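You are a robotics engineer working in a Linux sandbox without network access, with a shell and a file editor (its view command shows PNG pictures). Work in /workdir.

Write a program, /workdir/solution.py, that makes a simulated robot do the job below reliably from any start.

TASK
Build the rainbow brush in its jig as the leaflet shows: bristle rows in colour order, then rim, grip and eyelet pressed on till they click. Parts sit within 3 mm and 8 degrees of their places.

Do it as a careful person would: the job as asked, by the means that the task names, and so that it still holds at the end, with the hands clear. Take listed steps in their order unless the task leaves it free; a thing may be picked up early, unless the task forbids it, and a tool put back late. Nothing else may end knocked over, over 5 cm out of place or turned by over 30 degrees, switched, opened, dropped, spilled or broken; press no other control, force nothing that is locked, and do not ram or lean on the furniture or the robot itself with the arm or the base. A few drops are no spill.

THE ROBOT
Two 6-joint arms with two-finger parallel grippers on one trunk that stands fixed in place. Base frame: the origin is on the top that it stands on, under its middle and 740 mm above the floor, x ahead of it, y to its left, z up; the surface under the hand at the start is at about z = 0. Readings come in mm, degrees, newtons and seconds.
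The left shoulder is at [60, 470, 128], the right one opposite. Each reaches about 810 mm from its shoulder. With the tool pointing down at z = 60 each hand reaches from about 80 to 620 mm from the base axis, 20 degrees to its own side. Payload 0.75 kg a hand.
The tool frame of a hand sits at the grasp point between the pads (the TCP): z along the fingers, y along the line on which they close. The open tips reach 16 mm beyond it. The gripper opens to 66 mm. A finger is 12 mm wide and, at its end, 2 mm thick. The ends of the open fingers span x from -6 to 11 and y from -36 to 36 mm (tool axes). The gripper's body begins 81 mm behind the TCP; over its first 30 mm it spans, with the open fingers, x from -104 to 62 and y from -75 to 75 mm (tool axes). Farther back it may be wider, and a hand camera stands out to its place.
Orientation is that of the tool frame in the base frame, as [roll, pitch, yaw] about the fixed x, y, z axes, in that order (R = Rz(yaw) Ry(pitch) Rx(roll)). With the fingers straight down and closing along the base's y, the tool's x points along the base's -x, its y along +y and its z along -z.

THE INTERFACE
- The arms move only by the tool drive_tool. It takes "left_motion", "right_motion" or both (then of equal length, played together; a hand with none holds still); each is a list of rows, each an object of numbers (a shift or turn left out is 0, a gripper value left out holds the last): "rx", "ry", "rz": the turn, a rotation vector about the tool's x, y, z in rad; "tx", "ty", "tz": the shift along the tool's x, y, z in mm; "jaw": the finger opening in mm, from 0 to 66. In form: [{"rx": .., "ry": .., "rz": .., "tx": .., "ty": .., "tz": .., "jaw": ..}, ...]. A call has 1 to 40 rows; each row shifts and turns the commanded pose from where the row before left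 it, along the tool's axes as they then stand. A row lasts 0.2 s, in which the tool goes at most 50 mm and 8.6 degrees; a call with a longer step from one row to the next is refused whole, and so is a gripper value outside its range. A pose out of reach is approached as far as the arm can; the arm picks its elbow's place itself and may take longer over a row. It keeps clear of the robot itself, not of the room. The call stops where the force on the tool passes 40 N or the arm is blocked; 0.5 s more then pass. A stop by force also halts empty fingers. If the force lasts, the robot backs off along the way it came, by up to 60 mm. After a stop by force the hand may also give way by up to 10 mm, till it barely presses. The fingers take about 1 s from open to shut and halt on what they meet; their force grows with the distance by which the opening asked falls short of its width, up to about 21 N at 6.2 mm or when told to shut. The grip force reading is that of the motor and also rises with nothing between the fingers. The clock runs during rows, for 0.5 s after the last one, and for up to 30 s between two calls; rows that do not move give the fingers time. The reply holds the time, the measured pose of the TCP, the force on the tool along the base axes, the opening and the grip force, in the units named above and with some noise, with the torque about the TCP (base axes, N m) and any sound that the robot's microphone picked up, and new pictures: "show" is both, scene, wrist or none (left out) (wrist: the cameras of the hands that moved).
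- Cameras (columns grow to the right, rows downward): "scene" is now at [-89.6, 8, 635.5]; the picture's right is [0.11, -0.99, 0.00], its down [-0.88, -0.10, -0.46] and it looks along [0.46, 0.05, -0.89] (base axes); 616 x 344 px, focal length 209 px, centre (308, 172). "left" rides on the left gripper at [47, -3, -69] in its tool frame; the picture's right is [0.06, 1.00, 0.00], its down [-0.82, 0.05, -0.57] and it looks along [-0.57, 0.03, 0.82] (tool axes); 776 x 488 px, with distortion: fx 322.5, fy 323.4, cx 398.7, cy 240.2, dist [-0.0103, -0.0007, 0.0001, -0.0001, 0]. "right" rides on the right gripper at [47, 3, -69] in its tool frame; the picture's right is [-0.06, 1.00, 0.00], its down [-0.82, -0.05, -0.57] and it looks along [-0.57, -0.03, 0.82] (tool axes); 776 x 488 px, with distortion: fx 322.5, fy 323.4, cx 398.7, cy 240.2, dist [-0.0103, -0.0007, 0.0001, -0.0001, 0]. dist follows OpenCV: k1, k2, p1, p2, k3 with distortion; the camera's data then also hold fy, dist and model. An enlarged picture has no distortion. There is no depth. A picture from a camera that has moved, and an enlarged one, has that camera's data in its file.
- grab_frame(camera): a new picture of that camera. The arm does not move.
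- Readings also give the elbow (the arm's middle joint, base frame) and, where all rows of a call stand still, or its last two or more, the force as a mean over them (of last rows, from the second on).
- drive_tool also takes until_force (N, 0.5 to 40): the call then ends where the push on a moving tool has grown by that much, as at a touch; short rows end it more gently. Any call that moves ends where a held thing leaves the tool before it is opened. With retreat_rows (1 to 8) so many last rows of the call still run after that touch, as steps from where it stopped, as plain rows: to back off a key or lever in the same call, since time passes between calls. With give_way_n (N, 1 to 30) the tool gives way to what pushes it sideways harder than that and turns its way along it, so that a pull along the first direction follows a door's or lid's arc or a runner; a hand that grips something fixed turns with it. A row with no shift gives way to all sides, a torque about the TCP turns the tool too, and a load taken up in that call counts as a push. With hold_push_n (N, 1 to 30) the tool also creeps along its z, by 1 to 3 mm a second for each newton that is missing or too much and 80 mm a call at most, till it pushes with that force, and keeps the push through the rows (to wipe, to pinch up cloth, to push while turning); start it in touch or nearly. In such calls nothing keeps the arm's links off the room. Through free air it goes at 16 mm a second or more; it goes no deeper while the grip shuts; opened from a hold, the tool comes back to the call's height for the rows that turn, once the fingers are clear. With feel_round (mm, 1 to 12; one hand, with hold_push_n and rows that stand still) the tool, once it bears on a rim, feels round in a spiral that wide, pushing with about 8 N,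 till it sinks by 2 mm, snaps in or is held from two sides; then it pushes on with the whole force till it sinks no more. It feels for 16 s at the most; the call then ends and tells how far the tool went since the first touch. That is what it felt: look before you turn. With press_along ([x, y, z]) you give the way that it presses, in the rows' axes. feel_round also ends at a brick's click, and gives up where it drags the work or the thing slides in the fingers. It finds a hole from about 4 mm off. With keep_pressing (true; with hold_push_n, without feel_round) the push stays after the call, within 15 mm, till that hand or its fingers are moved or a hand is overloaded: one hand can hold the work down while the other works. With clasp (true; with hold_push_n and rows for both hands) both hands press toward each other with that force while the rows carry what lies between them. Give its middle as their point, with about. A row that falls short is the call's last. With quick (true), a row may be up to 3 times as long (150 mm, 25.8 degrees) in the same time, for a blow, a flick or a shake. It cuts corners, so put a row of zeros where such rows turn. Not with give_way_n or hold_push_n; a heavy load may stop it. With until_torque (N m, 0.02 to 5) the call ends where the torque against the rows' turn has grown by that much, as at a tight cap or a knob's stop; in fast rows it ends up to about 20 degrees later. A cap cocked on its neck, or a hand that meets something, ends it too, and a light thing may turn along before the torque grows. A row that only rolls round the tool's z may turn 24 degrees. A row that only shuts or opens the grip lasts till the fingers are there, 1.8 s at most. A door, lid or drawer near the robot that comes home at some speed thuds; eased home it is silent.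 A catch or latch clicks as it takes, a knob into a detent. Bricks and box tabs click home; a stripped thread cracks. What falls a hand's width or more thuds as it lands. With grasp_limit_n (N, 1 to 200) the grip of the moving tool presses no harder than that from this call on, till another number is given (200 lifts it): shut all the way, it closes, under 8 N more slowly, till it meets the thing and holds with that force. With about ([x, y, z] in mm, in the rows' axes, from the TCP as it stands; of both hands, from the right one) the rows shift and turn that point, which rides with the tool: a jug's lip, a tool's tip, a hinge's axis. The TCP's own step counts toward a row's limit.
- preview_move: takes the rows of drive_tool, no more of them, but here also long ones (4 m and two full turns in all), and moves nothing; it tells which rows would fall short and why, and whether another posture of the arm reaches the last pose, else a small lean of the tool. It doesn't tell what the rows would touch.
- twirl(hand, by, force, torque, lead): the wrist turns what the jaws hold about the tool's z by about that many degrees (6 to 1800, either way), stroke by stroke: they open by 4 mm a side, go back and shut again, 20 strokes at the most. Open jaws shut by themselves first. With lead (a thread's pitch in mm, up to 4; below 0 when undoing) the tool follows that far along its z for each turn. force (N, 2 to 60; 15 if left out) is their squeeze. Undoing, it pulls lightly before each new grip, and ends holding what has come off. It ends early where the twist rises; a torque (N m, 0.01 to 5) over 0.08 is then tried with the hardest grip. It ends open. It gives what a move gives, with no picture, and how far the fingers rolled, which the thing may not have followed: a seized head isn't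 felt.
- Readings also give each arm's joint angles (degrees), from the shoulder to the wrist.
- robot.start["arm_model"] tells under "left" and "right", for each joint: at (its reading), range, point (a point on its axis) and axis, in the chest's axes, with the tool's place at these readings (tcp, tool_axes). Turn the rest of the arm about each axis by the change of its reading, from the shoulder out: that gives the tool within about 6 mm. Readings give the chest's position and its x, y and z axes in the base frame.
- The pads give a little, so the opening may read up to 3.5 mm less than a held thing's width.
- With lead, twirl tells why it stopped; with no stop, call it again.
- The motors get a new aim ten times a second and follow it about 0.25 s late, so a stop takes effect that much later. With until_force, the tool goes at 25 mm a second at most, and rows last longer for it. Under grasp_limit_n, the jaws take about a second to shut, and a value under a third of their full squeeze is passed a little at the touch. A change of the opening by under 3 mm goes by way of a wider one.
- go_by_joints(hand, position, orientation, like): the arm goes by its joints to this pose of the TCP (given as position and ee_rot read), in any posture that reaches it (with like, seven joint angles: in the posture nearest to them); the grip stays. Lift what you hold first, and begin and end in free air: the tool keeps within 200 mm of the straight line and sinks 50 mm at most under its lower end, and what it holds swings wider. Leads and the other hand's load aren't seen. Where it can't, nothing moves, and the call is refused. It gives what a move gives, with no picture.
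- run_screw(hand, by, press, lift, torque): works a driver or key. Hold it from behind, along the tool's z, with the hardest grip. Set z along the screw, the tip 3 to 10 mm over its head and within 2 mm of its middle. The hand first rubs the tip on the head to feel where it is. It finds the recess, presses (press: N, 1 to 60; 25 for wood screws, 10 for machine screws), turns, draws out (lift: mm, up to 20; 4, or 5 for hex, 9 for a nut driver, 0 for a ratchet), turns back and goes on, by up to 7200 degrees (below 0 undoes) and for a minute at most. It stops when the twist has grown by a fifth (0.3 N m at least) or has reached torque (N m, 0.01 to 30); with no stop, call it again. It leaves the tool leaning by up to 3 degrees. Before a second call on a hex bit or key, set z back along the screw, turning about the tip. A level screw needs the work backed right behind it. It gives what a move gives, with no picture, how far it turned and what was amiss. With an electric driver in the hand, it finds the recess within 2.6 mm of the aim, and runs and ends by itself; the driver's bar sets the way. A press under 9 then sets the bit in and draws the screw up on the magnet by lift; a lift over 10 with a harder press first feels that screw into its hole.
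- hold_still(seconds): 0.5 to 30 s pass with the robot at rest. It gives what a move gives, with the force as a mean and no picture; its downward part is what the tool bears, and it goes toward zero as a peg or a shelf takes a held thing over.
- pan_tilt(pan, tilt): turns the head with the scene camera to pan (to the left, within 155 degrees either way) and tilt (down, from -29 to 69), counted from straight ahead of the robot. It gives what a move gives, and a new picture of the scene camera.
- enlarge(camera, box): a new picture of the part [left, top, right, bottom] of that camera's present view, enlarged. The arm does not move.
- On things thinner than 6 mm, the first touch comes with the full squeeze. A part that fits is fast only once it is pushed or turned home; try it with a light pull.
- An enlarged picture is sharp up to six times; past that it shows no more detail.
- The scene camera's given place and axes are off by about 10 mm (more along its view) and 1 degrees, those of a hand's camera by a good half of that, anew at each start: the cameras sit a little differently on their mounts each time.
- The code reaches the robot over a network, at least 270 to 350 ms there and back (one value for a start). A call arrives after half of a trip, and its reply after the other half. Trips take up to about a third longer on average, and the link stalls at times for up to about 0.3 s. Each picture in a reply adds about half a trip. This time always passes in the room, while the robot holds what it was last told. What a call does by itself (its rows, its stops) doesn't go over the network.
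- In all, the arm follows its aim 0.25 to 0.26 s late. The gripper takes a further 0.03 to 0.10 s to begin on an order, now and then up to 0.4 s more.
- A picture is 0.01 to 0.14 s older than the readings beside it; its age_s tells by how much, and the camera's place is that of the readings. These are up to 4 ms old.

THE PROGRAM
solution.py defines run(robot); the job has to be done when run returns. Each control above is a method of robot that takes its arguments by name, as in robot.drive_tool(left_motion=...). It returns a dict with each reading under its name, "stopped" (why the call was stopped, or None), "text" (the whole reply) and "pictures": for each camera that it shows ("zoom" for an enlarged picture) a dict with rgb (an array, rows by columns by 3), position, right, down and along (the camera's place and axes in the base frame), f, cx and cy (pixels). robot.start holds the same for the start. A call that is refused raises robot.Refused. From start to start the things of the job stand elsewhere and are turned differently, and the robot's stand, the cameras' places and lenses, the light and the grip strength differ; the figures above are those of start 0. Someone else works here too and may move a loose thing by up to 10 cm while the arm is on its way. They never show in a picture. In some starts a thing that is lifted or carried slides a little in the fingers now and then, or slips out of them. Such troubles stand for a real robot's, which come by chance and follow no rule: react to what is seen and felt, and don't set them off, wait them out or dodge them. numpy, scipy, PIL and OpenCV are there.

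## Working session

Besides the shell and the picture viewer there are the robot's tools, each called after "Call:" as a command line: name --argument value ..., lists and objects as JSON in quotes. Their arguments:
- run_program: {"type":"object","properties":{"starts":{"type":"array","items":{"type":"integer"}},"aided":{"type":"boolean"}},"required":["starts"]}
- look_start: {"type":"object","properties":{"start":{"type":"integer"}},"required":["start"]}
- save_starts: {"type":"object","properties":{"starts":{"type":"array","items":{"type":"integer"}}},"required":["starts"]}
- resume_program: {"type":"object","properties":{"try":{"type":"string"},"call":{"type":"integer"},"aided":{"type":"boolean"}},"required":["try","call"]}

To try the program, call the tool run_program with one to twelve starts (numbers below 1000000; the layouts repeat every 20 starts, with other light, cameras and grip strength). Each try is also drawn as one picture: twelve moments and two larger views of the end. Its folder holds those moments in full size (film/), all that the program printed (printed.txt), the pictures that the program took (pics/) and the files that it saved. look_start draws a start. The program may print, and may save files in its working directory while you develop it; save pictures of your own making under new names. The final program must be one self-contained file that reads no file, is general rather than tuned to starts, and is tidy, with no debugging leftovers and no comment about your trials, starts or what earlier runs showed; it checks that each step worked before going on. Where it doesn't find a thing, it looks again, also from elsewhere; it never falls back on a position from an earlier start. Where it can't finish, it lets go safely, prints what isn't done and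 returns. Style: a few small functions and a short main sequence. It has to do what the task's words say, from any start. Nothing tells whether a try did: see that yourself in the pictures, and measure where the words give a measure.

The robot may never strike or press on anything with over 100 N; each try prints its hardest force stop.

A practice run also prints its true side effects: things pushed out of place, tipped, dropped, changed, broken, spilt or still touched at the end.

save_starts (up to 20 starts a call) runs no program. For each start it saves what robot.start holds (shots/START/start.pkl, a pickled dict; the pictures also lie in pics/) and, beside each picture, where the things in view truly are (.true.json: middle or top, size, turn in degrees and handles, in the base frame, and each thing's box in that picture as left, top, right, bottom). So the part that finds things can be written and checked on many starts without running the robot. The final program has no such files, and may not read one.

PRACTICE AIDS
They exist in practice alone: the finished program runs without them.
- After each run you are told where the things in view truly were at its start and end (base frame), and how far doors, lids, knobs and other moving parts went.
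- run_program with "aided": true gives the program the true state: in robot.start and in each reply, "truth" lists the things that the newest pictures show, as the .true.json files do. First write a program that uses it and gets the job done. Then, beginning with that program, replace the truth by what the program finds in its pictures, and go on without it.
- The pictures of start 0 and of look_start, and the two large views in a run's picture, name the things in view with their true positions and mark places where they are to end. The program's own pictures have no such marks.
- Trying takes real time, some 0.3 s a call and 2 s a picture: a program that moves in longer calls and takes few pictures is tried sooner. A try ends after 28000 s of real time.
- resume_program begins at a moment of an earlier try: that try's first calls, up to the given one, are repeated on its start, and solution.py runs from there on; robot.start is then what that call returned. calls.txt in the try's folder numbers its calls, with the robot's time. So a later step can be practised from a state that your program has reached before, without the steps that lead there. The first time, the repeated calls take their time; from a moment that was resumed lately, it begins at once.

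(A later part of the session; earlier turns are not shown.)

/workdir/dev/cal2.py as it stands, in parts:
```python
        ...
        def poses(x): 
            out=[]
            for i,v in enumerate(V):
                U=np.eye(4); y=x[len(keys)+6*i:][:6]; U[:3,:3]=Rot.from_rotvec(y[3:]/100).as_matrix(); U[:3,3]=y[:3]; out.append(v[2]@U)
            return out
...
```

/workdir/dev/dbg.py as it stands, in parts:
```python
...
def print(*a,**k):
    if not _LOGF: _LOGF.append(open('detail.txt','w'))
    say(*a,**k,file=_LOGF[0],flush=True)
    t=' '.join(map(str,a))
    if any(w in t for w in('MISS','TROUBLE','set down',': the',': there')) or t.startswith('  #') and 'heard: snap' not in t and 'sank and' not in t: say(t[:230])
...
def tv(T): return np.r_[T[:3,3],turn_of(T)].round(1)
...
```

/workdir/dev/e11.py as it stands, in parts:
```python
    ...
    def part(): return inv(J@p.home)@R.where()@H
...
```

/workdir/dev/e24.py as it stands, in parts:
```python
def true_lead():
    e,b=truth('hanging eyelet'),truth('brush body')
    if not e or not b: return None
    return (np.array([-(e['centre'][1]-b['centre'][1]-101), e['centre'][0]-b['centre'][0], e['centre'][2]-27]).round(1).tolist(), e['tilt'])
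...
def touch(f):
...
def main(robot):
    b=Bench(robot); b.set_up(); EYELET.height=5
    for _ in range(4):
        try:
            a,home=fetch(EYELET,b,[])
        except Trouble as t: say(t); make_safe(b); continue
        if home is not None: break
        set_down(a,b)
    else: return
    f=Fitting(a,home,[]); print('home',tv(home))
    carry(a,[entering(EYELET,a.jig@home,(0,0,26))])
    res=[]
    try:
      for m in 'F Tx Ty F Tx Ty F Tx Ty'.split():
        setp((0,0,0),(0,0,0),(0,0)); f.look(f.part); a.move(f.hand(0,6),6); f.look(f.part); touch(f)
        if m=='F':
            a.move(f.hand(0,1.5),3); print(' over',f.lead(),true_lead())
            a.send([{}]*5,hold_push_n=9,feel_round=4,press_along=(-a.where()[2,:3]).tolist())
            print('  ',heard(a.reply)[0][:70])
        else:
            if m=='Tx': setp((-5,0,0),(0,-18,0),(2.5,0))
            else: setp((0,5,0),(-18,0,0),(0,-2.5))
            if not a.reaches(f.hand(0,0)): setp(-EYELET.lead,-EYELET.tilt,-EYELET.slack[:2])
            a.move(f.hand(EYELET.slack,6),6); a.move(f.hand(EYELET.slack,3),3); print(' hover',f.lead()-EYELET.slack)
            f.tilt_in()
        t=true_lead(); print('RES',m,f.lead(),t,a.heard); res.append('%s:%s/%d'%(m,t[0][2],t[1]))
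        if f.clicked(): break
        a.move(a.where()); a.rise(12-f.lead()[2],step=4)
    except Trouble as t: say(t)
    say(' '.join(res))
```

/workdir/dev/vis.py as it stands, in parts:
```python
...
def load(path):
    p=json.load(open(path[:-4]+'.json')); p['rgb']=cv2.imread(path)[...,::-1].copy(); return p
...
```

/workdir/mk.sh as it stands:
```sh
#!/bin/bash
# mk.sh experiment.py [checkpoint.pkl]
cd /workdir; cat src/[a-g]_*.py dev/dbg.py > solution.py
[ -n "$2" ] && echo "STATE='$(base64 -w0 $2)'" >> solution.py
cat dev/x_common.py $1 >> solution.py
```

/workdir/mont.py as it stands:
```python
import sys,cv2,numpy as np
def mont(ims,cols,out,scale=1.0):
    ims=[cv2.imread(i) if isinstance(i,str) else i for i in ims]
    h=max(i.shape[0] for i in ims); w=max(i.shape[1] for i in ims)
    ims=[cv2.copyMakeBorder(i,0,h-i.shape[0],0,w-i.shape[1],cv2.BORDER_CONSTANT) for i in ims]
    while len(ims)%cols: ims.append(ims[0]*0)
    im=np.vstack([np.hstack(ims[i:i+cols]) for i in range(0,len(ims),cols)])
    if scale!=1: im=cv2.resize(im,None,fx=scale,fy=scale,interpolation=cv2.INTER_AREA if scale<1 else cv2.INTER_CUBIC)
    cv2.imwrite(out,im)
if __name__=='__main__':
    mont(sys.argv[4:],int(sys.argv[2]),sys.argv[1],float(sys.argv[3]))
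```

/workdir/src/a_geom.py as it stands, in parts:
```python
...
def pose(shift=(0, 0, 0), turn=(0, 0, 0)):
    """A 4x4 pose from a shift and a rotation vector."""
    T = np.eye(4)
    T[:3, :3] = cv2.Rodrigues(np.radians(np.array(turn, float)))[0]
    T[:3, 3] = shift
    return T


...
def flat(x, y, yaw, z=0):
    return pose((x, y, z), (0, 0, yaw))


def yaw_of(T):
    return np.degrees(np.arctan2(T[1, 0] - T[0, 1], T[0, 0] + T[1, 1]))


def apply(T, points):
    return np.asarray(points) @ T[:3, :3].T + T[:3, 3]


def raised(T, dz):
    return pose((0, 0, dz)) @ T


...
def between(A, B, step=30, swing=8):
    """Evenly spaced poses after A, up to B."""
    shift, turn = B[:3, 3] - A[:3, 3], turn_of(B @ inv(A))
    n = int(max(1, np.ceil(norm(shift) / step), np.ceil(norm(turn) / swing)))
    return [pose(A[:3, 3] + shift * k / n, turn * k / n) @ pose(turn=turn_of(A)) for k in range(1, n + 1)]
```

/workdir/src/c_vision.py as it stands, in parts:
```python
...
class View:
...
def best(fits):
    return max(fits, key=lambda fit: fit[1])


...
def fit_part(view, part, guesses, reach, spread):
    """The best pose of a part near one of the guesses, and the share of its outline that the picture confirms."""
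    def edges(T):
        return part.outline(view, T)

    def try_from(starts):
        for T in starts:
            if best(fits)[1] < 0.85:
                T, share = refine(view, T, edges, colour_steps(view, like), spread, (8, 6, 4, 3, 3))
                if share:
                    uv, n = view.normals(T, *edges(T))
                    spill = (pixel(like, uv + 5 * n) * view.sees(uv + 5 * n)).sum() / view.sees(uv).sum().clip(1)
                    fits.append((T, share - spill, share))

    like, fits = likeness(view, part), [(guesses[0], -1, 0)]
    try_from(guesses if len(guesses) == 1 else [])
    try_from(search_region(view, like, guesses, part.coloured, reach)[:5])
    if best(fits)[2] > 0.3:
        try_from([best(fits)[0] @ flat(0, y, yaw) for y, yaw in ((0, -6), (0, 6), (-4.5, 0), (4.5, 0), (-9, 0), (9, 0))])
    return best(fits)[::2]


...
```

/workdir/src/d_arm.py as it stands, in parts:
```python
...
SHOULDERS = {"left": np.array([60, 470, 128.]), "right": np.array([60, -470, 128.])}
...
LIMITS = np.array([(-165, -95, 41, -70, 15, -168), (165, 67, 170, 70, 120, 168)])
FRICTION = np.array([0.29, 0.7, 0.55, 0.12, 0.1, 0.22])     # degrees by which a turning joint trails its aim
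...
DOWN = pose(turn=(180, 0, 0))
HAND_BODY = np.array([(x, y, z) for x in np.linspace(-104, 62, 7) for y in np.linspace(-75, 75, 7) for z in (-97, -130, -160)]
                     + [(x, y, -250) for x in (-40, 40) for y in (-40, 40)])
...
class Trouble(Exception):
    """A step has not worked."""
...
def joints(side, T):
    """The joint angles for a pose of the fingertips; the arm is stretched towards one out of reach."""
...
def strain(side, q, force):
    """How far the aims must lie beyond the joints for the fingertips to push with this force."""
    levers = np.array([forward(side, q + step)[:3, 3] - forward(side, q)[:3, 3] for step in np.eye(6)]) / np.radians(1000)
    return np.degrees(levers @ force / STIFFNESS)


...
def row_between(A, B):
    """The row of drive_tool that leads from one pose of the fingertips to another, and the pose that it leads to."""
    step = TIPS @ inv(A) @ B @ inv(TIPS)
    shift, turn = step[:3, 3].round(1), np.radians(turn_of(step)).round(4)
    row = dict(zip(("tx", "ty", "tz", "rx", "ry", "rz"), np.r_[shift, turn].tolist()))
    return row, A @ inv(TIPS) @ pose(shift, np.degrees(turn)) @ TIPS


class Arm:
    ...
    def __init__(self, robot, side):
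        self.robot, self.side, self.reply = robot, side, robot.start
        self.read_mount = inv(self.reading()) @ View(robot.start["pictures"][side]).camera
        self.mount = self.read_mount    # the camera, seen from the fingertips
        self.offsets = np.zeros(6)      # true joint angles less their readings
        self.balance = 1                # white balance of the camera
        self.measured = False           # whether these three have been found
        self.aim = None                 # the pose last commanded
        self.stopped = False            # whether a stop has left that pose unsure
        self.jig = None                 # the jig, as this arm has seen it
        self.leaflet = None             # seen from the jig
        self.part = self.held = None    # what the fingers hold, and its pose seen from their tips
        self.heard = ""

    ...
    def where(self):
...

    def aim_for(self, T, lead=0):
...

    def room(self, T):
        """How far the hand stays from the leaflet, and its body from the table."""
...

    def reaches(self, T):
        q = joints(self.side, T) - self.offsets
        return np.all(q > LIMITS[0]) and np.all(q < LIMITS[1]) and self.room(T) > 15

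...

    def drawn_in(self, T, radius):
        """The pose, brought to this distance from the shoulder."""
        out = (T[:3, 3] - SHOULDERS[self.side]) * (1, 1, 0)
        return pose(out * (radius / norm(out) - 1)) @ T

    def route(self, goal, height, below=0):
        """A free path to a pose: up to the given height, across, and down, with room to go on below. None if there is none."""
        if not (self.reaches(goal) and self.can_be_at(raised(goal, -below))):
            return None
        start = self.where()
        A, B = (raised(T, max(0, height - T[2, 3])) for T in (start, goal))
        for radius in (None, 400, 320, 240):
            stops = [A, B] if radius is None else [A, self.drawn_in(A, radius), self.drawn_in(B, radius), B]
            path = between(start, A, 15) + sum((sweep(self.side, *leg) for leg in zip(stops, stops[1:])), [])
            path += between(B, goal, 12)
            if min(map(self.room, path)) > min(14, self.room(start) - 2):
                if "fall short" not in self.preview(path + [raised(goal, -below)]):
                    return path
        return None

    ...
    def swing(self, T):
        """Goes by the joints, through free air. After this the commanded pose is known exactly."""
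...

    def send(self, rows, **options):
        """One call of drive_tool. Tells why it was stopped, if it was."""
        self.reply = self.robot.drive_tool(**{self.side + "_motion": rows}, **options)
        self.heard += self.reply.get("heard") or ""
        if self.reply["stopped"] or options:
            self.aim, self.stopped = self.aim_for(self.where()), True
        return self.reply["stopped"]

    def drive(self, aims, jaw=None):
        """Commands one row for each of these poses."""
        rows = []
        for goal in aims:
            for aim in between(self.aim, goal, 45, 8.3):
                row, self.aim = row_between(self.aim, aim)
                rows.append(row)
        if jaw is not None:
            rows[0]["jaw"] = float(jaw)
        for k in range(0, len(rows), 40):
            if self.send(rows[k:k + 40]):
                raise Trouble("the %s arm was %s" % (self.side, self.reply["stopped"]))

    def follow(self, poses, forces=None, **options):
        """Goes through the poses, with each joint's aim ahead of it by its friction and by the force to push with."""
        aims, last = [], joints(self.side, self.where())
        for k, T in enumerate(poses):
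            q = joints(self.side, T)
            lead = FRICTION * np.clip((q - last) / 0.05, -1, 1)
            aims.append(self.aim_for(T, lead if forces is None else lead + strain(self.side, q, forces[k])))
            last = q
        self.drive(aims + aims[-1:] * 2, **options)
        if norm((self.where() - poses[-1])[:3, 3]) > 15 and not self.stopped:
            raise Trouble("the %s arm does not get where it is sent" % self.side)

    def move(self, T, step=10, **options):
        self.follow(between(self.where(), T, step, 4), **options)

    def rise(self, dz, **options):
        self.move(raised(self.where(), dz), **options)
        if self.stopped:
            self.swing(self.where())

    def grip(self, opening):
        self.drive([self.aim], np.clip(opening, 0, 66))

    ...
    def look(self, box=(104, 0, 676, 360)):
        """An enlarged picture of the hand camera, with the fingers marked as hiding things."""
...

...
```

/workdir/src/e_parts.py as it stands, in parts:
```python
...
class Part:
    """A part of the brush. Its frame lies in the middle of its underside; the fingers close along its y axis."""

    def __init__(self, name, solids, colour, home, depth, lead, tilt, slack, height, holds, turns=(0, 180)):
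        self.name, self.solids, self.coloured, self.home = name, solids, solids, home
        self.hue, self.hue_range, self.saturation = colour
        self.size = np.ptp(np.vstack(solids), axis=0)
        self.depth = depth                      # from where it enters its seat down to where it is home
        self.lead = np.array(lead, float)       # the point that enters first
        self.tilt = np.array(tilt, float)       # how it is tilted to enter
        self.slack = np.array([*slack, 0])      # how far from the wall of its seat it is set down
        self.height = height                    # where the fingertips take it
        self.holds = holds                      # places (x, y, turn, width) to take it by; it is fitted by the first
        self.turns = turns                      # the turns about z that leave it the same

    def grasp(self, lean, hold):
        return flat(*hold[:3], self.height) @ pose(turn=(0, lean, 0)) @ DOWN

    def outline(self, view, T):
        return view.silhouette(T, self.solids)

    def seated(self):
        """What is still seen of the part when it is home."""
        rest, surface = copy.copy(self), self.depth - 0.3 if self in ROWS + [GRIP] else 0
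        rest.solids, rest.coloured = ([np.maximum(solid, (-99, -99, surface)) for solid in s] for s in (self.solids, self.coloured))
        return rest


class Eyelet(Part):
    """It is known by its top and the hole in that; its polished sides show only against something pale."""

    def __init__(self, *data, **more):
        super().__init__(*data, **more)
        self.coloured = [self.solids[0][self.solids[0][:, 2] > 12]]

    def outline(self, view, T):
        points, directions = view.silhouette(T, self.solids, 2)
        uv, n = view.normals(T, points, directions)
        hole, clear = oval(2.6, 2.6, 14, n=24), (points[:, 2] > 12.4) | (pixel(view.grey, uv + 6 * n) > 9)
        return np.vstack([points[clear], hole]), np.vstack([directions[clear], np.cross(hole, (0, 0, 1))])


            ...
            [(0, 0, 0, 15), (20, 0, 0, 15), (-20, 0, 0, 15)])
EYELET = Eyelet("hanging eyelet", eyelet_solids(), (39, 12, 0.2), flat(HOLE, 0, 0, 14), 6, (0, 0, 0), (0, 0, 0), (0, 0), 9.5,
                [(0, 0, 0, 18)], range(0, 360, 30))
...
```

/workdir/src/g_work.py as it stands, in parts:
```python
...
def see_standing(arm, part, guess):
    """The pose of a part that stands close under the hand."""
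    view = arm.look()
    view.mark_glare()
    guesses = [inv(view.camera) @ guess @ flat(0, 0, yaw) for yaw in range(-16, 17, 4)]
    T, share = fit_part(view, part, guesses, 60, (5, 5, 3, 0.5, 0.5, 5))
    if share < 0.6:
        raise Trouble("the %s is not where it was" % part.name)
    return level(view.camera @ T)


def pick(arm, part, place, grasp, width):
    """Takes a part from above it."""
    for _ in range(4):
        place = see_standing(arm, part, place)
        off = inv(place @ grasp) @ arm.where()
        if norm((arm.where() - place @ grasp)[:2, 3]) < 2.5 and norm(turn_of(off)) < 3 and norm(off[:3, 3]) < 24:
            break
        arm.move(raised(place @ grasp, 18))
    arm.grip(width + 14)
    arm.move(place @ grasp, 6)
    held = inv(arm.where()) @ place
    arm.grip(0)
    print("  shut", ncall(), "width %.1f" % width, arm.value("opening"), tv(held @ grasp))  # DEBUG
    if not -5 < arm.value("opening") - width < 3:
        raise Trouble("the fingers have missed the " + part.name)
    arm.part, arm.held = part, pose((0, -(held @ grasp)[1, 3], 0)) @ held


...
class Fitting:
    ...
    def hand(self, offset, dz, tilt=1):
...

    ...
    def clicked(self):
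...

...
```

View /workdir/runs/037_start113/film.png

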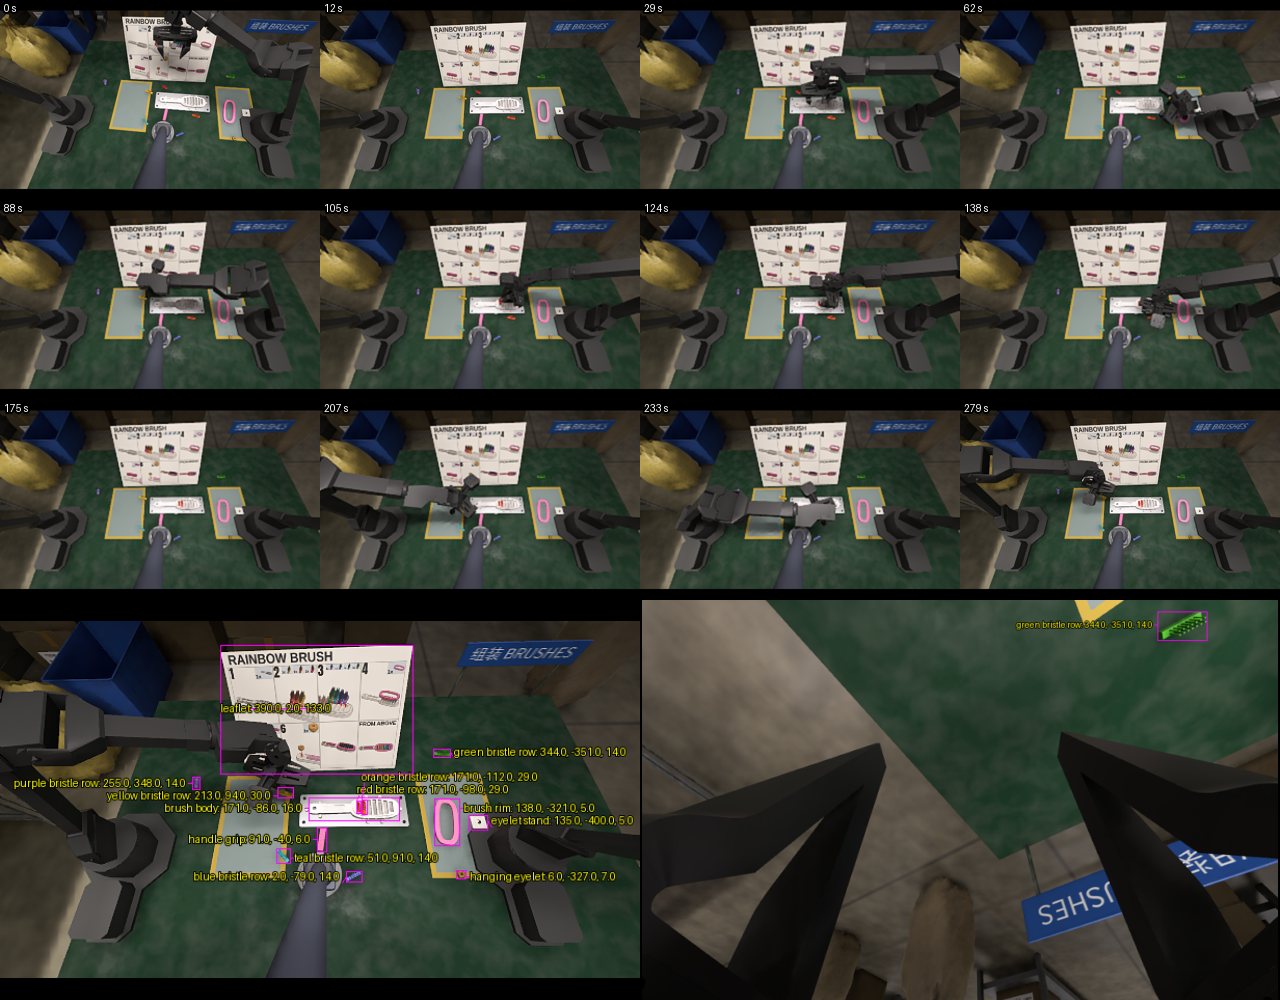

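```bash
cd /workdir && for s in 100 107; do sed -n '/== handle/,/== hanging/p' runs/037_start$s/detail.txt | grep -v "CKPT\|^ #" | cut -c1-170; done; sed -n '/== purple/,/== brush/p' runs/037_start111/detail.txt | grep -v "CKPT\|^ #" | cut -c1-170; grep -h "home?" runs/037_*/detail.txt | awk '{print $3}' | sort | head -5 | xargs
```

```text
== handle grip 440
  shut 460 width 15.0 13.8 [ 1.  -0.5  0.6  0.3 -0.1 -0. ]
  hover 467 [1.62 0.58 1.62] held [ 1.2  0.4 -4.8  0.5 -8.  -0.3]
  hover 469 [-0.75 -0.1   6.8 ] held [ 1.3  0.3 -4.5  0.5 -8.5 -0.2]
  dip [-2.06 -1.16 -0.73] [1.0, -0.9, 2.4]
  push [ 1.21 -0.03 -3.18] [1.9, -0.7, 2.0]
  level [-0.25 -0.41 -1.49] [-6.0, 8.0, 0.3]  [([370.0, -34.0, 23.0], 90.0, 2), ([369.0, -86.0, 16.0], -90.0, 0)]
  press 5 [-0.41 -0.49 -2.72] [-1.0, 0.3, 6.7]  [([370.0, -34.0, 22.0], 90.0, 1)]
  press 10 [-0.61 -0.48 -2.81] [2.2, -1.7, 12.5]  [([370.0, -34.0, 22.0], 90.0, 2)]
  press 15 [-0.41 -0.43 -2.87] [-1.5, 0.1, 14.1]  [([370.0, -33.0, 22.0], 90.0, 2)]
  press 20 [ 0.22 -0.21 -2.81] [4.7, -10.5, 13.9]  [([369.0, -33.0, 22.0], 90.0, 2)]
  MISS handle grip 476
  hover 481 [0.07 0.78 4.43] held [ 1.4  0.4 -4.3  0.4 -8.7 -0.2]
  dip [-0.7  -1.12 -1.36] [-1.8, 1.8, 1.8]
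  push [ 0.63  0.23 -3.39] [4.0, -1.8, 3.8]
  level [-0.75 -0.83 -1.21] [-5.6, 8.2, 0.8]  [([370.0, -34.0, 23.0], 90.0, 2), ([370.0, -87.0, 16.0], -90.0, 0)]
  press 5 [-0.4  -0.78 -2.38] [4.6, -8.3, 4.8]  [([370.0, -34.0, 22.0], 90.0, 2)]
  press 10 [ 0.58 -0.23 -2.89] [0.5, -1.9, 8.7]  [([369.0, -33.0, 22.0], 90.0, 1)]
  press 15 [ 0.68 -0.12 -3.09] [-1.2, 3.1, 14.2]  [([369.0, -33.0, 22.0], 90.0, 1)]
  press 20 [ 0.55 -0.11 -3.13] [-0.6, -1.5, 18.8]  [([369.0, -33.0, 22.0], 90.0, 1)]
  MISS handle grip 488
  #489 None ['heard: snap']
  #490 None ['heard: pop']
  hover 493 [0.94 1.37 4.65] held [ 1.5  0.5 -4.3  1.  -8.6 -0.1]
  hover 495 [1.5  1.78 1.24] held [ 1.5  0.5 -4.2  1.  -8.6 -0.2]
  hover 497 [-0.14  0.42  2.79] held [ 1.2  0.4 -4.8  0.4 -8.  -0.3]
  dip [-2.19 -1.45  1.87] [-3.4, 5.5, 0.7]
  push [ 0.65  0.12 -3.65] [5.8, -7.2, 4.4]
  level [ 0.04 -0.34 -1.62] [-5.8, 8.6, -0.7]  [([370.0, -33.0, 23.0], 90.0, 1), ([369.0, -86.0, 16.0], -90.0, 0)]
  press 5 [-0.65 -0.74 -3.12] [1.1, 0.1, 5.9]  [([370.0, -33.0, 22.0], 90.0, 1)]
  press 10 [-0.57 -0.49 -3.39] [1.3, -1.7, 11.4]  [([370.0, -33.0, 22.0], 90.0, 1)]
  #503 None ['heard: snap']
  press 15 [-0.07  0.09 -3.37] [4.7, -11.5, 12.6] snap [([369.0, -33.0, 22.0], 90.0, 1)]
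  home? 508 0.88 [-0.8 -0.2  1.5 -0.2 -0.5 -0.1] [([369.0, -33.0, 21.0], 90.0, 0), ([369.0, -86.0, 16.0], -90.0, 0)]
== hanging eyelet 508
== handle grip 375
  shut 398 width 15.0 13.8 [-0.4  0.1  1.9  0.1 -0.  -0.2]
  hover 404 [1.01 1.21 5.37] held [ 0.4  0.1 -8.3  0.6 -6.6  0.3]
  hover 406 [-0.19  0.23  5.83] held [ 0.3  0.3 -8.2  1.2 -5.8  0.1]
  dip [-1.13 -1.74  0.61] [-0.9, 4.1, 2.5]
  push [ 1.03  0.54 -2.01] [3.9, -0.7, 3.7]
  level [-0.42  0.39 -0.9 ] [-4.2, 8.1, 2.8]  [([320.0, 16.0, 22.0], 90.0, 3), ([319.0, -37.0, 16.0], -90.0, 0)]
  MISS handle grip 409
  hover 414 [0.73 1.57 5.81] held [ 0.4  0.3 -8.   1.5 -6.1  0.3]
  hover 416 [-0.79 -0.93  4.7 ] held [ 0.2  0.4 -8.1  2.  -5.1  0.2]
  dip [-1.07 -2.41  0.91] [-2.0, 5.0, 1.9]
  push [ 1.47  0.7  -1.82] [3.9, -1.2, 3.8]
  level [ 0.73  0.09 -0.92] [-4.2, 6.0, 3.0]  [([320.0, 16.0, 23.0], 90.0, 3), ([319.0, -37.0, 16.0], -90.0, 0)]
  MISS handle grip 419
  hover 424 [0.41 0.93 3.67] held [ 0.5  0.2 -8.7  1.4 -7.1  0.4]
  dip [-1.94 -1.26 -0.43] [-3.8, 5.2, 0.1]
  push [ 0.3   1.55 -1.8 ] [3.3, -3.7, 5.3]
  level [ 0.26  0.13 -1.86] [-4.8, 7.3, 1.2]  [([320.0, 16.0, 22.0], 90.0, 1), ([320.0, -37.0, 16.0], -90.0, 0)]
  #428 None ['heard: snap']
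  press 5 [ 0.61  0.34 -2.69] [-4.2, 6.1, 6.7] snap [([320.0, 16.0, 21.0], 90.0, 0)]
  home? 433 0.94 [-1.5 -0.5  3.   0.4  1.  -0.3] [([320.0, 16.0, 21.0], 90.0, 0), ([320.0, -37.0, 16.0], -90.0, 0)]
== hanging eyelet 433
== purple bristle row 334
  shut 349 width 18.0 16.8 [-1.4 -0.6 -0.4  0.2 -0.2 -0.2]
  set down 357 [250. -20.   0.   0.   0.   0.] [([276.0, -33.0, 14.0], -1.0, 0)]
  shut 377 width 18.0 16.8 [-1.   0.2  0.3 -0.2 -0.1  0. ]
  hover 383 [ 2.08 -0.31  3.14] held [  1.5  -0.1 -13.    0.8  -8.1  -0.2]
  hover 385 [-0.34 -0.25  2.35] held [  1.5  -0.1 -13.    0.8  -8.1  -0.1]
  dip [-2.64 -1.31 -0.28] [-1.3, -2.9, 13.0]
  push [-2.18  1.08 -0.32] [-3.6, 0.7, 15.1]
  level [-7.48  1.65  0.34] [-3.0, -7.1, 19.3]  [([173.0, -175.0, 38.0], 89.0, 4), ([170.0, -86.0, 16.0], -89.0, 0)]
  seen [-5.71  1.98  1.05]
  MISS purple bristle row 389
  hover 394 [ 0.22 -0.26  6.54] held [  3.4  -0.  -11.8   1.2 -13.1  -1. ]
  dip [-0.01 -1.85 -2.15] [-0.1, -1.2, 7.8]
  push [ 0.44  0.89 -3.91] [-3.9, 5.1, 5.9]
  level [-0.49  0.46 -7.51] [-2.9, -8.5, 9.4]  [([172.0, -181.0, 29.0], 91.0, 2), ([171.0, -86.0, 16.0], -90.0, 0)]
  seen [ 1.21  1.03 -7.58]
  home? 403 0.91 [ 0.9  0.7  1.2  1.3 -1.6  0.2] [([172.0, -181.0, 29.0], 90.0, 0), ([171.0, -86.0, 16.0], -90.0, 0)]
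== brush rim 403
0.73 0.75 0.76 0.78 0.79
```

```bash
cd /workdir && sed -n '/== hanging/,$p' runs/037_start102/detail.txt | grep "^ #" | grep -v jig | head -14;  sed -n '/== hanging/,$p' runs/037_start102/detail.txt | grep "^ #6[5-7]" | grep -v jig | head; python3 - <<'EOF'
import pickle,glob,collections
c=collections.Counter()
for f in glob.glob('runs/037*/log.pkl'):
    for n,a,r in pickle.load(open(f,'rb')):
        if r.get('heard'): c[n,r['heard']]+=1
        if n=='enlarge': keys=list(r)
print(c,keys)
EOF
ls runs/037_start102/o4[34]*
```

```text
 #436 hanging 0.96 [ 289.9 -231.7   -0.6   -0.    -0.    20.1]
 #442 hanging 0.93 [ 290.9 -230.2   -1.4   -0.     0.  -136.1]
 #444 hanging 0.91 [ 291.5 -230.1   -1.6   -0.     0.  -123.9]
 #446 hanging 0.25 [ 288.7 -234.    -2.3   -0.     0.  -139.8]
 #469 hanging 0.11 [416.5 339.3  -0.2  -0.   -0.   -0.1]
 #473 hanging 0.10 [424.5 292.1   0.1  -0.    0.    0.1]
 #481 hanging 0.16 [ 285.8 -308.8    0.2    0.     0.    -0.1]
 #485 hanging 0.25 [ 283.7 -311.5    0.     0.    -0.     0.5]
 #490 hanging 0.19 [ 285.8 -310.2   -0.    -0.     0.     9.9]
 #494 hanging 0.24 [ 284.4 -312.3    0.1    0.     0.    10.2]
 #513 hanging 0.36 [ 414.4 -297.2    1.4    0.    -0.    10.1]
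 #513 hanging 0.34 [ 413.  -152.6    1.5    0.    -0.    10. ]
 #513 hanging 0.42 [ 349.1 -302.7   -0.9    0.     0.    10. ]
 #513 hanging 0.73 [ 286.5 -220.4    1.5   -0.    -0.     9.5]
 #658 hanging 0.15 [ 188.1 -182.    -0.4    0.    -0.    19.9]
 #665 hanging 1.00 [ 290.4 -231.    -2.5   -0.    -0.     5.7]
 #671 hanging 0.89 [ 291.9 -230.2   -1.7   -0.     0.  -136.6]
 #673 hanging 0.90 [ 291.4 -230.    -1.8   -0.     0.  -137.2]
Counter({('drive_tool', 'snap'): 16, ('drive_tool', 'pop'): 1}) ['stopped', 'text', '1.34 times; it has an f, cx and cy of its own', 'truth', 'pictures']
runs/037_start102/o436_p.jpg
runs/037_start102/o442_p.jpg
runs/037_start102/o444_p.jpg
runs/037_start102/o446_p.jpg
```

```bash
cd /workdir && python3 mont.py v/a.png 2 0.9 runs/037_start102/o436_p.jpg runs/037_start102/o444_p.jpg runs/037_start102/o446_p.jpg runs/037_start102/o673_p.jpg
```

```text
(no output)
```

View /workdir/v/a.png

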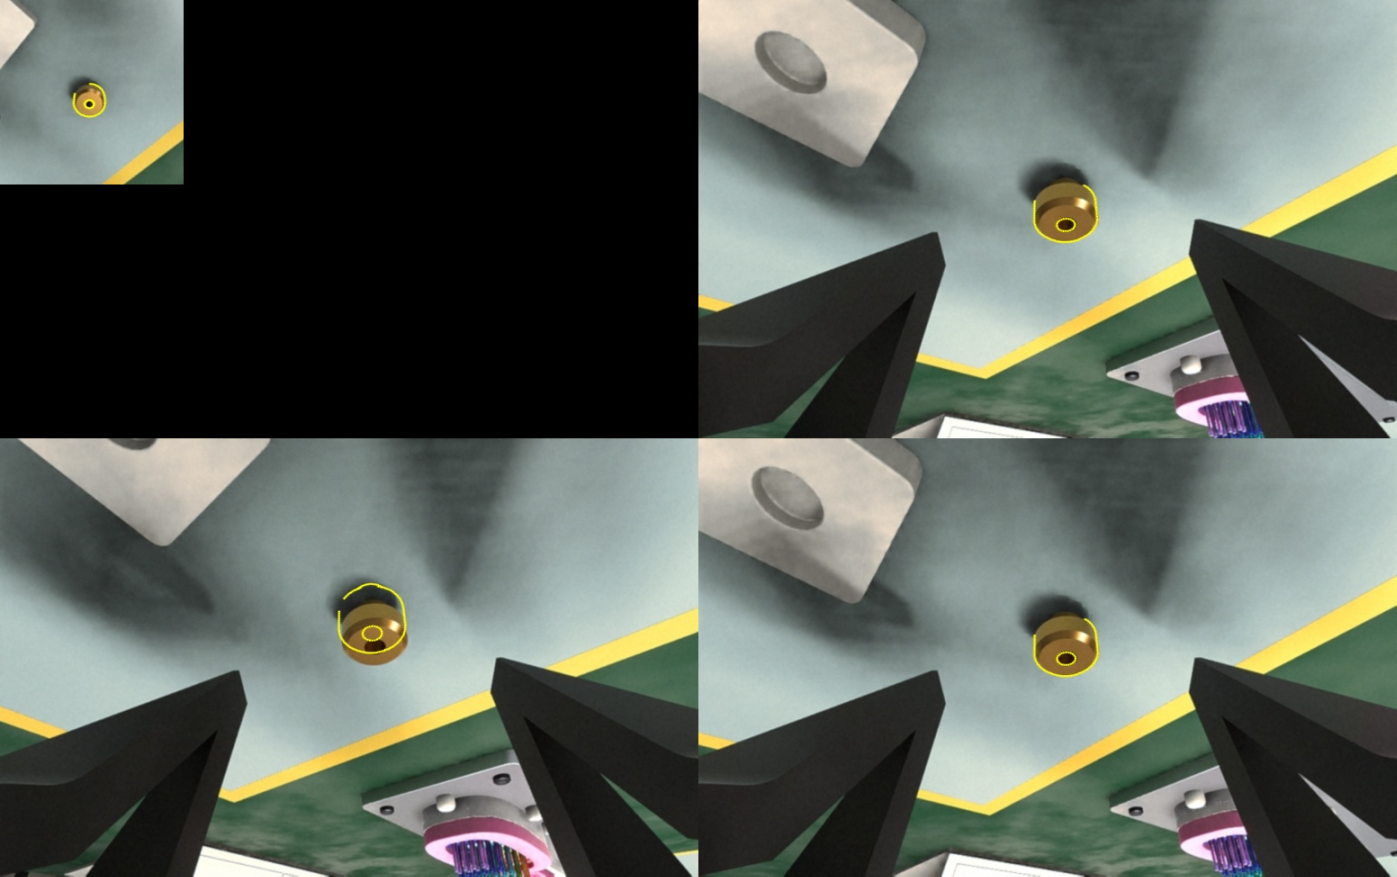

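```bash
cd /workdir && cp -r src old/src_ctx3 && python3 - <<'EOF'
def edit(p,*pairs):
    s=open(p).read()
    for a,b in pairs:
        assert s.count(a)==1,(p,s.count(a),a)
        s=s.replace(a,b)
    open(p,'w').write(s)
open('dev/ed.py','w').write('''def edit(p,*pairs):
    s=open(p).read()
    for a,b in pairs:
        assert s.count(a)==1,(p,s.count(a),a)
        s=s.replace(a,b)
    open(p,'w').write(s)
def cut(p,a,b,new):
    s=open(p).read(); i=s.index(a); j=s.index(b,i+1) if b else len(s)
    open(p,'w').write(s[:i]+new+s[j:])
''')
exec(open('dev/ed.py').read())
p='src/d_arm.py'
edit(p,("""        self.stopped = False            # whether a stop has left that pose unsure
""","""        self.stopped = False            # whether a stop has left that pose unsure
        self.lag = 0                    # by how much the joints have fallen short of the last move
"""))
cut(p,"    def reaches(self, T):","    def drawn_in",'''    def spare(self, T):
        """How many degrees are left to the nearest end of a joint."""
        q = joints(self.side, T) - self.offsets
        return np.min([q - LIMITS[0], LIMITS[1] - q])

    def reaches(self, T):
        return self.spare(T) > 0 and self.room(T) > 15

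    def ease(self, T):
        """How well the arm gets to a pose, from 0 (not or barely) to 4 (with plenty of room all round)."""
        body = apply(T, HAND_BODY)[:, :2]
        gaps = self.room(T) - 10, norm(body, axis=1).min() - 15, norm(body - SHOULDERS[self.side][:2], axis=1).min() - 50
        return int(np.clip(min(2 * self.spare(T), *gaps) / 10, 0, 4))

    def aims_along(self, poses, forces=None, trim=0):
        """Aims for a path, with each joint ahead of it by its friction and by the force to push with."""
        aims, last = [], joints(self.side, self.where())
        for k, T in enumerate(poses):
            q = joints(self.side, T)
            lead = FRICTION * np.clip((q - last) / 0.05, -1, 1) + trim
            aims.append(self.aim_for(T, lead if forces is None else lead + strain(self.side, q, forces[k])))
            last = q
        return aims

    def preview(self, poses):
        rows, aim = [], self.aim
        for goal in self.aims_along(poses)[::-(len(poses) // 41 + 1)][::-1]:
            row, aim = row_between(aim, goal)
            rows.append(row)
        return self.robot.preview_move(**{self.side + "_motion": rows})["text"]

    def can_be_at(self, T):
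        if not self.reaches(T):
            return False
        verdict = self.preview([T])
        return "fall short" not in verdict or "another posture of the arm reaches" in verdict

''')
edit(p,("""        A, B = (raised(T, max(0, height - T[2, 3])) for T in (start, goal))
""","""        A, B = (raised(T, max(0, height - T[2, 3])) for T in (start, goal))
        further = [pose((x, y, -below)) @ goal for x, y in ((0, 0), (3, 0), (0, 3), (-3, 0), (0, -3))] if below else []
"""),("""self.preview(path + [raised(goal, -below)])""","""self.preview(path + further)"""))
cut(p,"    def send(self, rows","    def grip(self",'''    def send(self, rows, **options):
        """One call of drive_tool. Tells what has cut it short, if anything has."""
        self.reply = self.robot.drive_tool(**{self.side + "_motion": rows}, **options)
        self.heard += self.reply.get("heard") or ""
        hitch = self.reply["stopped"] or ("out of reach" if "out of reach" in self.reply["text"] else None)
        if hitch or options:
            self.aim, self.stopped = self.aim_for(self.where()), True
        return hitch

    def drive(self, aims, jaw=None):
        """Commands one row for each of these poses."""
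        rows = []
        for goal in aims:
            for aim in between(self.aim, goal, 45, 8.3):
                row, self.aim = row_between(self.aim, aim)
                rows.append(row)
        if jaw is not None:
            rows[0]["jaw"] = float(jaw)
        for k in range(0, len(rows), 40):
            if hitch := self.send(rows[k:k + 40]):
                raise Trouble("the %s arm was %s" % (self.side, hitch))

    def follow(self, poses, forces=None, trim=0, jaw=None):
        aims = self.aims_along(poses, forces, trim)
        self.drive(aims + aims[-1:] * 2, jaw)
        self.lag = trim + joints(self.side, poses[-1]) - joints(self.side, self.where())
        if norm((self.where() - poses[-1])[:3, 3]) > 15 and not self.stopped:
            self.stopped = True
            raise Trouble("the %s arm does not get where it is sent" % self.side)

    def move(self, T, step=10, **options):
        self.follow(between(self.where(), T, step, 4), **options)

    def sink_to(self, T):
        """Goes down to a pose in two steps, of which the second makes up for the lag of the first."""
        self.move(raised(T, 5), 6)
        self.move(T, 3, trim=self.lag)

    def rise(self, dz, step=10):
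        self.move(raised(self.where(), dz), step)
        if self.stopped:
            self.swing(self.where())

''')
p='src/c_vision.py'
edit(p,("""    try_from(guesses if len(guesses) == 1 else [])
""","""    try_from(guesses[:1])
"""),("""    if best(fits)[2] > 0.3:
        try_from([best(fits)[0] @ flat(0, y, yaw) for y, yaw in ((0, -6), (0, 6), (-4.5, 0), (4.5, 0), (-9, 0), (9, 0))])
    return best(fits)[::2]
""","""    if best(fits)[2] > 0.2:
        try_from([best(fits)[0] @ flat(*side * np.array(slip)) for slip in part.slips for side in (-1, 1)])
    T, _, share = best(fits)
    return (T @ flat(0, 0, yaw_of(inv(T) @ guesses[0])) if len(part.turns) > 2 else T), share
"""))
p='src/e_parts.py'
edit(p,('''the fingers close along its y axis."""
''','''the fingers close along its y axis."""

    slips = (0, 0, 6), (0, 4.5, 0), (0, 9, 0)   # (x, y, turn) by which a fit to a picture is apt to be off
'''),('''against something pale."""
''','''against something pale."""

    slips = (3, 0, 0), (0, 3, 0), (6, 0, 0)
'''),("(0, 0), 9.5,","(0, 0), 7,"))
p='src/g_work.py'
edit(p,("for yaw in range(-16, 17, 4)]","for yaw in sorted(range(-16, 17, 4), key=abs)]"),
("    arm.move(place @ grasp, 6)\n","    arm.sink_to(place @ grasp)\n"))
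EOF
python3 - <<'EOF'
exec(open('/workdir/dev/ed.py').read())
p='/workdir/dev/e24.py'
edit(p,("EYELET.height=5","EYELET.height=6.5"),("a.move(f.hand(0,6),6); f.look(f.part); touch(f)","a.move(f.hand(0,9),6); f.look(f.part); print('held',tv(DOWN@a.held))"),
("a.move(f.hand(0,1.5),3); print","a.sink_to(f.hand(0,1)); print"),
("a.move(f.hand(EYELET.slack,6),6); a.move(f.hand(EYELET.slack,3),3); print","a.move(f.hand(EYELET.slack,11),6); a.sink_to(f.hand(EYELET.slack,3)); print"),
("'F Tx Ty F Tx Ty F Tx Ty'","'F Tx F Tx F Tx F Tx'"),("a.rise(12-f.lead()[2],step=4)","a.rise(16-f.lead()[2],step=4)"),
("if f.clicked(): break","a.heard=''"),("t=true_lead(); print('RES'","t=true_lead() or ([0,0,99],0); print('RES'"),("res.append('%s:%s/%d'%(m,t[0][2],t[1]))","res.append('%s:%s/%d%s'%(m,t[0][2],t[1],a.heard))"))
EOF
cd /workdir; ./mk.sh dev/e24.py; python3 -c "import solution"
```

```text
(no output)
```

Call:
run_program --starts '[100,103,105,107,109,102]' --aided true

```text
start 100: the program ran to its end; ended at 247 s after 176 calls; force stops 0; side effects: rb body is still touched; rb eyelet is still touched; picture: runs/039_start100/film.png
truly, at the start (base frame, mm): red bristle row middle [241.0, 36.0, 14.0], turned 180.0 degrees; orange bristle row middle [238.0, -242.0, 14.0], turned 178.0 degrees; yellow bristle row middle [276.0, 296.0, 14.0], turned 49.0 degrees; green bristle row middle [453.0, -212.0, 14.0], turned -57.0 degrees; teal bristle row middle [271.0, -27.0, 14.0], turned 146.0 degrees; blue bristle row middle [484.0, -405.0, 14.0], turned 165.0 degrees; purple bristle row middle [336.0, 206.0, 14.0], turned -51.0 degrees; brush rim middle [134.0, -335.0, 5.0], turned 134.0 degrees; handle grip middle [493.0, 150.0, 6.0], turned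 -155.0 degrees; hanging eyelet middle [341.0, -295.0, 7.0], turned 63.0 degrees; brush body middle [370.0, -86.0, 16.0], turned -90.0 degrees; leaflet middle [616.0, -133.0, 133.0], turned -96.0 degrees; eyelet stand middle [335.0, -400.0, 5.0], turned -90.0 degrees
truly, at the end (base frame, mm): red bristle row middle [241.0, 36.0, 14.0], turned 180.0 degrees; orange bristle row middle [238.0, -242.0, 14.0], turned 178.0 degrees; yellow bristle row middle [276.0, 296.0, 14.0], turned 49.0 degrees; green bristle row middle [453.0, -212.0, 14.0], turned -57.0 degrees; teal bristle row middle [271.0, -27.0, 14.0], turned 146.0 degrees; blue bristle row middle [484.0, -405.0, 14.0], turned 165.0 degrees; purple bristle row middle [336.0, 206.0, 14.0], turned -51.0 degrees; brush rim middle [134.0, -335.0, 5.0], turned 134.0 degrees; handle grip middle [493.0, 150.0, 6.0], turned -155.0 degrees; hanging eyelet middle [352.0, -28.0, 25.0], turned 113.0 degrees; brush body middle [370.0, -87.0, 16.0], turned -89.0 degrees; leaflet middle [616.0, -133.0, 133.0], turned -96.0 degrees
the hanging eyelet is not where it was
the hanging eyelet is not where it was
the hanging eyelet is not where it was
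the right arm does not get where it is sent
F:0.0/56

start 103: the program ran to its end; ended at 274 s after 135 calls; force stops 0; side effects: rb eyelet is still touched; picture: runs/039_start103/film.png
truly, at the start (base frame, mm): red bristle row middle [40.0, 189.0, 14.0], turned 69.0 degrees; orange bristle row middle [416.0, -116.0, 14.0], turned 124.0 degrees; yellow bristle row middle [164.0, 29.0, 14.0], turned -40.0 degrees; green bristle row middle [69.0, -103.0, 14.0], turned -125.0 degrees; teal bristle row middle [412.0, -55.0, 14.0], turned -118.0 degrees; blue bristle row middle [203.0, -117.0, 14.0], turned -58.0 degrees; purple bristle row middle [371.0, 165.0, 14.0], turned -154.0 degrees; brush rim middle [218.0, -216.0, 5.0], turned 2.0 degrees; handle grip middle [114.0, 185.0, 6.0], turned -31.0 degrees; hanging eyelet middle [85.0, -57.0, 7.0], turned 177.0 degrees; brush body middle [320.0, -36.0, 16.0], turned -90.0 degrees; leaflet middle [597.0, -47.0, 133.0], turned -93.0 degrees; eyelet stand middle [285.0, -350.0, 5.0], turned -90.0 degrees
truly, at the end (base frame, mm): red bristle row middle [40.0, 189.0, 14.0], turned 69.0 degrees; orange bristle row middle [416.0, -116.0, 14.0], turned 124.0 degrees; yellow bristle row middle [164.0, 29.0, 14.0], turned -40.0 degrees; green bristle row middle [69.0, -103.0, 14.0], turned -125.0 degrees; teal bristle row middle [412.0, -55.0, 14.0], turned -118.0 degrees; blue bristle row middle [203.0, -117.0, 14.0], turned -58.0 degrees; purple bristle row middle [371.0, 165.0, 14.0], turned -154.0 degrees; brush rim middle [218.0, -216.0, 5.0], turned 2.0 degrees; handle grip middle [114.0, 185.0, 6.0], turned -31.0 degrees; hanging eyelet middle [319.0, 65.0, 43.0], turned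 135.0 degrees; brush body middle [319.0, -37.0, 16.0], turned -90.0 degrees; leaflet middle [597.0, -47.0, 133.0], turned -93.0 degrees; eyelet stand middle [285.0, -350.0, 5.0], turned -90.0 degrees
F:0.0/2 Tx:0.0/3 F:0.0/5 Tx:0.0/4 F:0.0/4 Tx:0.0/4 F:0.0/5 Tx:0.0/4

start 105: the program ran to its end; ended at 122 s after 65 calls; force stops 0; side effects: rb eyelet is still touched; picture: runs/039_start105/film.png
truly, at the start (base frame, mm): red bristle row middle [246.0, 74.0, 14.0], turned 142.0 degrees; orange bristle row middle [457.0, -320.0, 14.0], turned 119.0 degrees; yellow bristle row middle [405.0, 282.0, 14.0], turned -127.0 degrees; green bristle row middle [447.0, -240.0, 14.0], turned 16.0 degrees; teal bristle row middle [256.0, 122.0, 14.0], turned 83.0 degrees; blue bristle row middle [410.0, -357.0, 14.0], turned 153.0 degrees; purple bristle row middle [322.0, 68.0, 14.0], turned -134.0 degrees; brush rim middle [393.0, -497.0, 5.0], turned -2.0 degrees; handle grip middle [194.0, -38.0, 6.0], turned 113.0 degrees; brush body middle [370.0, -86.0, 16.0], turned -90.0 degrees; leaflet middle [651.0, -111.0, 133.0], turned -88.0 degrees; eyelet stand middle [335.0, -400.0, 5.0], turned -90.0 degrees
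truly, at the end (base frame, mm): red bristle row middle [246.0, 74.0, 14.0], turned 142.0 degrees; orange bristle row middle [457.0, -320.0, 14.0], turned 119.0 degrees; yellow bristle row middle [405.0, 282.0, 14.0], turned -127.0 degrees; green bristle row middle [447.0, -240.0, 14.0], turned 16.0 degrees; teal bristle row middle [256.0, 122.0, 14.0], turned 83.0 degrees; blue bristle row middle [410.0, -357.0, 14.0], turned 153.0 degrees; purple bristle row middle [322.0, 68.0, 14.0], turned -134.0 degrees; brush rim middle [393.0, -497.0, 5.0], turned -2.0 degrees; handle grip middle [194.0, -38.0, 6.0], turned 113.0 degrees; hanging eyelet middle [368.0, 14.0, 32.0], turned -1.0 degrees; brush body middle [369.0, -87.0, 21.0], turned -90.0 degrees; leaflet middle [651.0, -111.0, 133.0], turned -88.0 degrees; eyelet stand middle [335.0, -400.0, 5.0], turned -90.0 degrees
the brush is not seen in its jig
F:-5.0/2

start 107: the program ran to its end; ended at 284 s after 136 calls; force stops 0; side effects: rb eyelet is still touched; picture: runs/039_start107/film.png
truly, at the start (base frame, mm): red bristle row middle [292.0, 227.0, 14.0], turned -140.0 degrees; orange bristle row middle [329.0, -255.0, 14.0], turned -107.0 degrees; yellow bristle row middle [52.0, 84.0, 14.0], turned 4.0 degrees; green bristle row middle [137.0, -318.0, 14.0], turned -69.0 degrees; teal bristle row middle [240.0, 135.0, 14.0], turned -167.0 degrees; blue bristle row middle [191.0, -85.0, 14.0], turned 30.0 degrees; purple bristle row middle [96.0, 24.0, 14.0], turned -4.0 degrees; brush rim middle [128.0, -218.0, 5.0], turned 100.0 degrees; handle grip middle [261.0, 27.0, 6.0], turned 92.0 degrees; brush body middle [320.0, -36.0, 16.0], turned -90.0 degrees; leaflet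 middle [551.0, -28.0, 133.0], turned -105.0 degrees; eyelet stand middle [285.0, -350.0, 5.0], turned -90.0 degrees
truly, at the end (base frame, mm): red bristle row middle [292.0, 227.0, 14.0], turned -140.0 degrees; orange bristle row middle [329.0, -255.0, 14.0], turned -107.0 degrees; yellow bristle row middle [52.0, 84.0, 14.0], turned 4.0 degrees; green bristle row middle [137.0, -318.0, 14.0], turned -69.0 degrees; teal bristle row middle [240.0, 135.0, 14.0], turned -167.0 degrees; blue bristle row middle [191.0, -85.0, 14.0], turned 30.0 degrees; purple bristle row middle [96.0, 24.0, 14.0], turned -4.0 degrees; brush rim middle [128.0, -218.0, 5.0], turned 100.0 degrees; handle grip middle [261.0, 27.0, 6.0], turned 92.0 degrees; hanging eyelet middle [315.0, 62.0, 53.0], turned 19.0 degrees; brush body middle [319.0, -36.0, 20.0], turned -89.0 degrees; leaflet middle [551.0, -28.0, 133.0], turned -105.0 degrees; eyelet stand middle [285.0, -350.0, 5.0], turned -90.0 degrees
F:-5.0/5 Tx:-3.0/5 F:-5.0/6 Tx:-3.0/5 F:-5.0/6 Tx:-3.0/5 F:-5.0/1 Tx:6.0/3

start 109: the program ran to its end; ended at 277 s after 135 calls; force stops 0; side effects: rb eyelet is still touched; picture: runs/039_start109/film.png
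truly, at the start (base frame, mm): red bristle row middle [154.0, -22.0, 14.0], turned 68.0 degrees; orange bristle row middle [458.0, -427.0, 14.0], turned 81.0 degrees; yellow bristle row middle [479.0, 268.0, 14.0], turned 19.0 degrees; green bristle row middle [347.0, -354.0, 14.0], turned -79.0 degrees; teal bristle row middle [303.0, -14.0, 14.0], turned -33.0 degrees; blue bristle row middle [166.0, -139.0, 14.0], turned -43.0 degrees; purple bristle row middle [269.0, 182.0, 14.0], turned -114.0 degrees; brush rim middle [249.0, -371.0, 5.0], turned -80.0 degrees; handle grip middle [448.0, 0.0, 6.0], turned -69.0 degrees; hanging eyelet middle [276.0, -278.0, 7.0], turned -158.0 degrees; brush body middle [370.0, -86.0, 16.0], turned -90.0 degrees; leaflet middle [649.0, -7.0, 133.0], turned -90.0 degrees; eyelet stand middle [335.0, -400.0, 5.0], turned -90.0 degrees
truly, at the end (base frame, mm): red bristle row middle [154.0, -22.0, 14.0], turned 68.0 degrees; yellow bristle row middle [479.0, 268.0, 14.0], turned 19.0 degrees; green bristle row middle [347.0, -354.0, 14.0], turned -79.0 degrees; teal bristle row middle [303.0, -14.0, 14.0], turned -33.0 degrees; blue bristle row middle [166.0, -139.0, 14.0], turned -43.0 degrees; purple bristle row middle [269.0, 182.0, 14.0], turned -114.0 degrees; brush rim middle [249.0, -371.0, 5.0], turned -80.0 degrees; handle grip middle [448.0, 0.0, 6.0], turned -69.0 degrees; hanging eyelet middle [369.0, 16.0, 50.0], turned -106.0 degrees; brush body middle [370.0, -90.0, 20.0], turned -90.0 degrees; leaflet middle [649.0, -7.0, 133.0], turned -90.0 degrees; eyelet stand middle [335.0, -400.0, 5.0], turned -90.0 degrees
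F:-3.0/22 Tx:0.0/19 F:-4.0/24 Tx:-3.0/21 F:-5.0/2 Tx:-4.0/4 F:-4.0/3 Tx:2.0/16

start 102: the program ran to its end; ended at 123 s after 63 calls; force stops 0; side effects: rb eyelet is still touched; picture: runs/039_start102/film.png
truly, at the start (base frame, mm): red bristle row middle [165.0, 134.0, 14.0], turned 99.0 degrees; orange bristle row middle [516.0, -261.0, 14.0], turned -26.0 degrees; yellow bristle row middle [397.0, 382.0, 14.0], turned 68.0 degrees; green bristle row middle [392.0, -120.0, 14.0], turned 45.0 degrees; teal bristle row middle [103.0, 19.0, 14.0], turned 2.0 degrees; blue bristle row middle [435.0, -31.0, 14.0], turned 75.0 degrees; purple bristle row middle [246.0, 452.0, 14.0], turned 47.0 degrees; brush rim middle [255.0, -153.0, 5.0], turned 174.0 degrees; handle grip middle [374.0, 184.0, 6.0], turned -29.0 degrees; hanging eyelet middle [281.0, -233.0, 7.0], turned -31.0 degrees; eyelet stand middle [285.0, -300.0, 5.0], turned -90.0 degrees
truly, at the end (base frame, mm): red bristle row middle [165.0, 134.0, 14.0], turned 99.0 degrees; orange bristle row middle [516.0, -261.0, 14.0], turned -26.0 degrees; yellow bristle row middle [397.0, 382.0, 14.0], turned 68.0 degrees; green bristle row middle [392.0, -120.0, 14.0], turned 45.0 degrees; teal bristle row middle [103.0, 19.0, 14.0], turned 2.0 degrees; purple bristle row middle [246.0, 452.0, 14.0], turned 47.0 degrees; brush rim middle [255.0, -153.0, 5.0], turned 174.0 degrees; handle grip middle [374.0, 184.0, 6.0], turned -29.0 degrees; hanging eyelet middle [318.0, 109.0, 31.0], turned -4.0 degrees; brush body middle [319.0, 13.0, 16.0], turned -90.0 degrees; leaflet middle [608.0, 59.0, 133.0], turned -91.0 degrees; eyelet stand middle [285.0, -300.0, 5.0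], turned -90.0 degrees
the hanging eyelet is not in the fingers as it should be
F:-1.0/10
```

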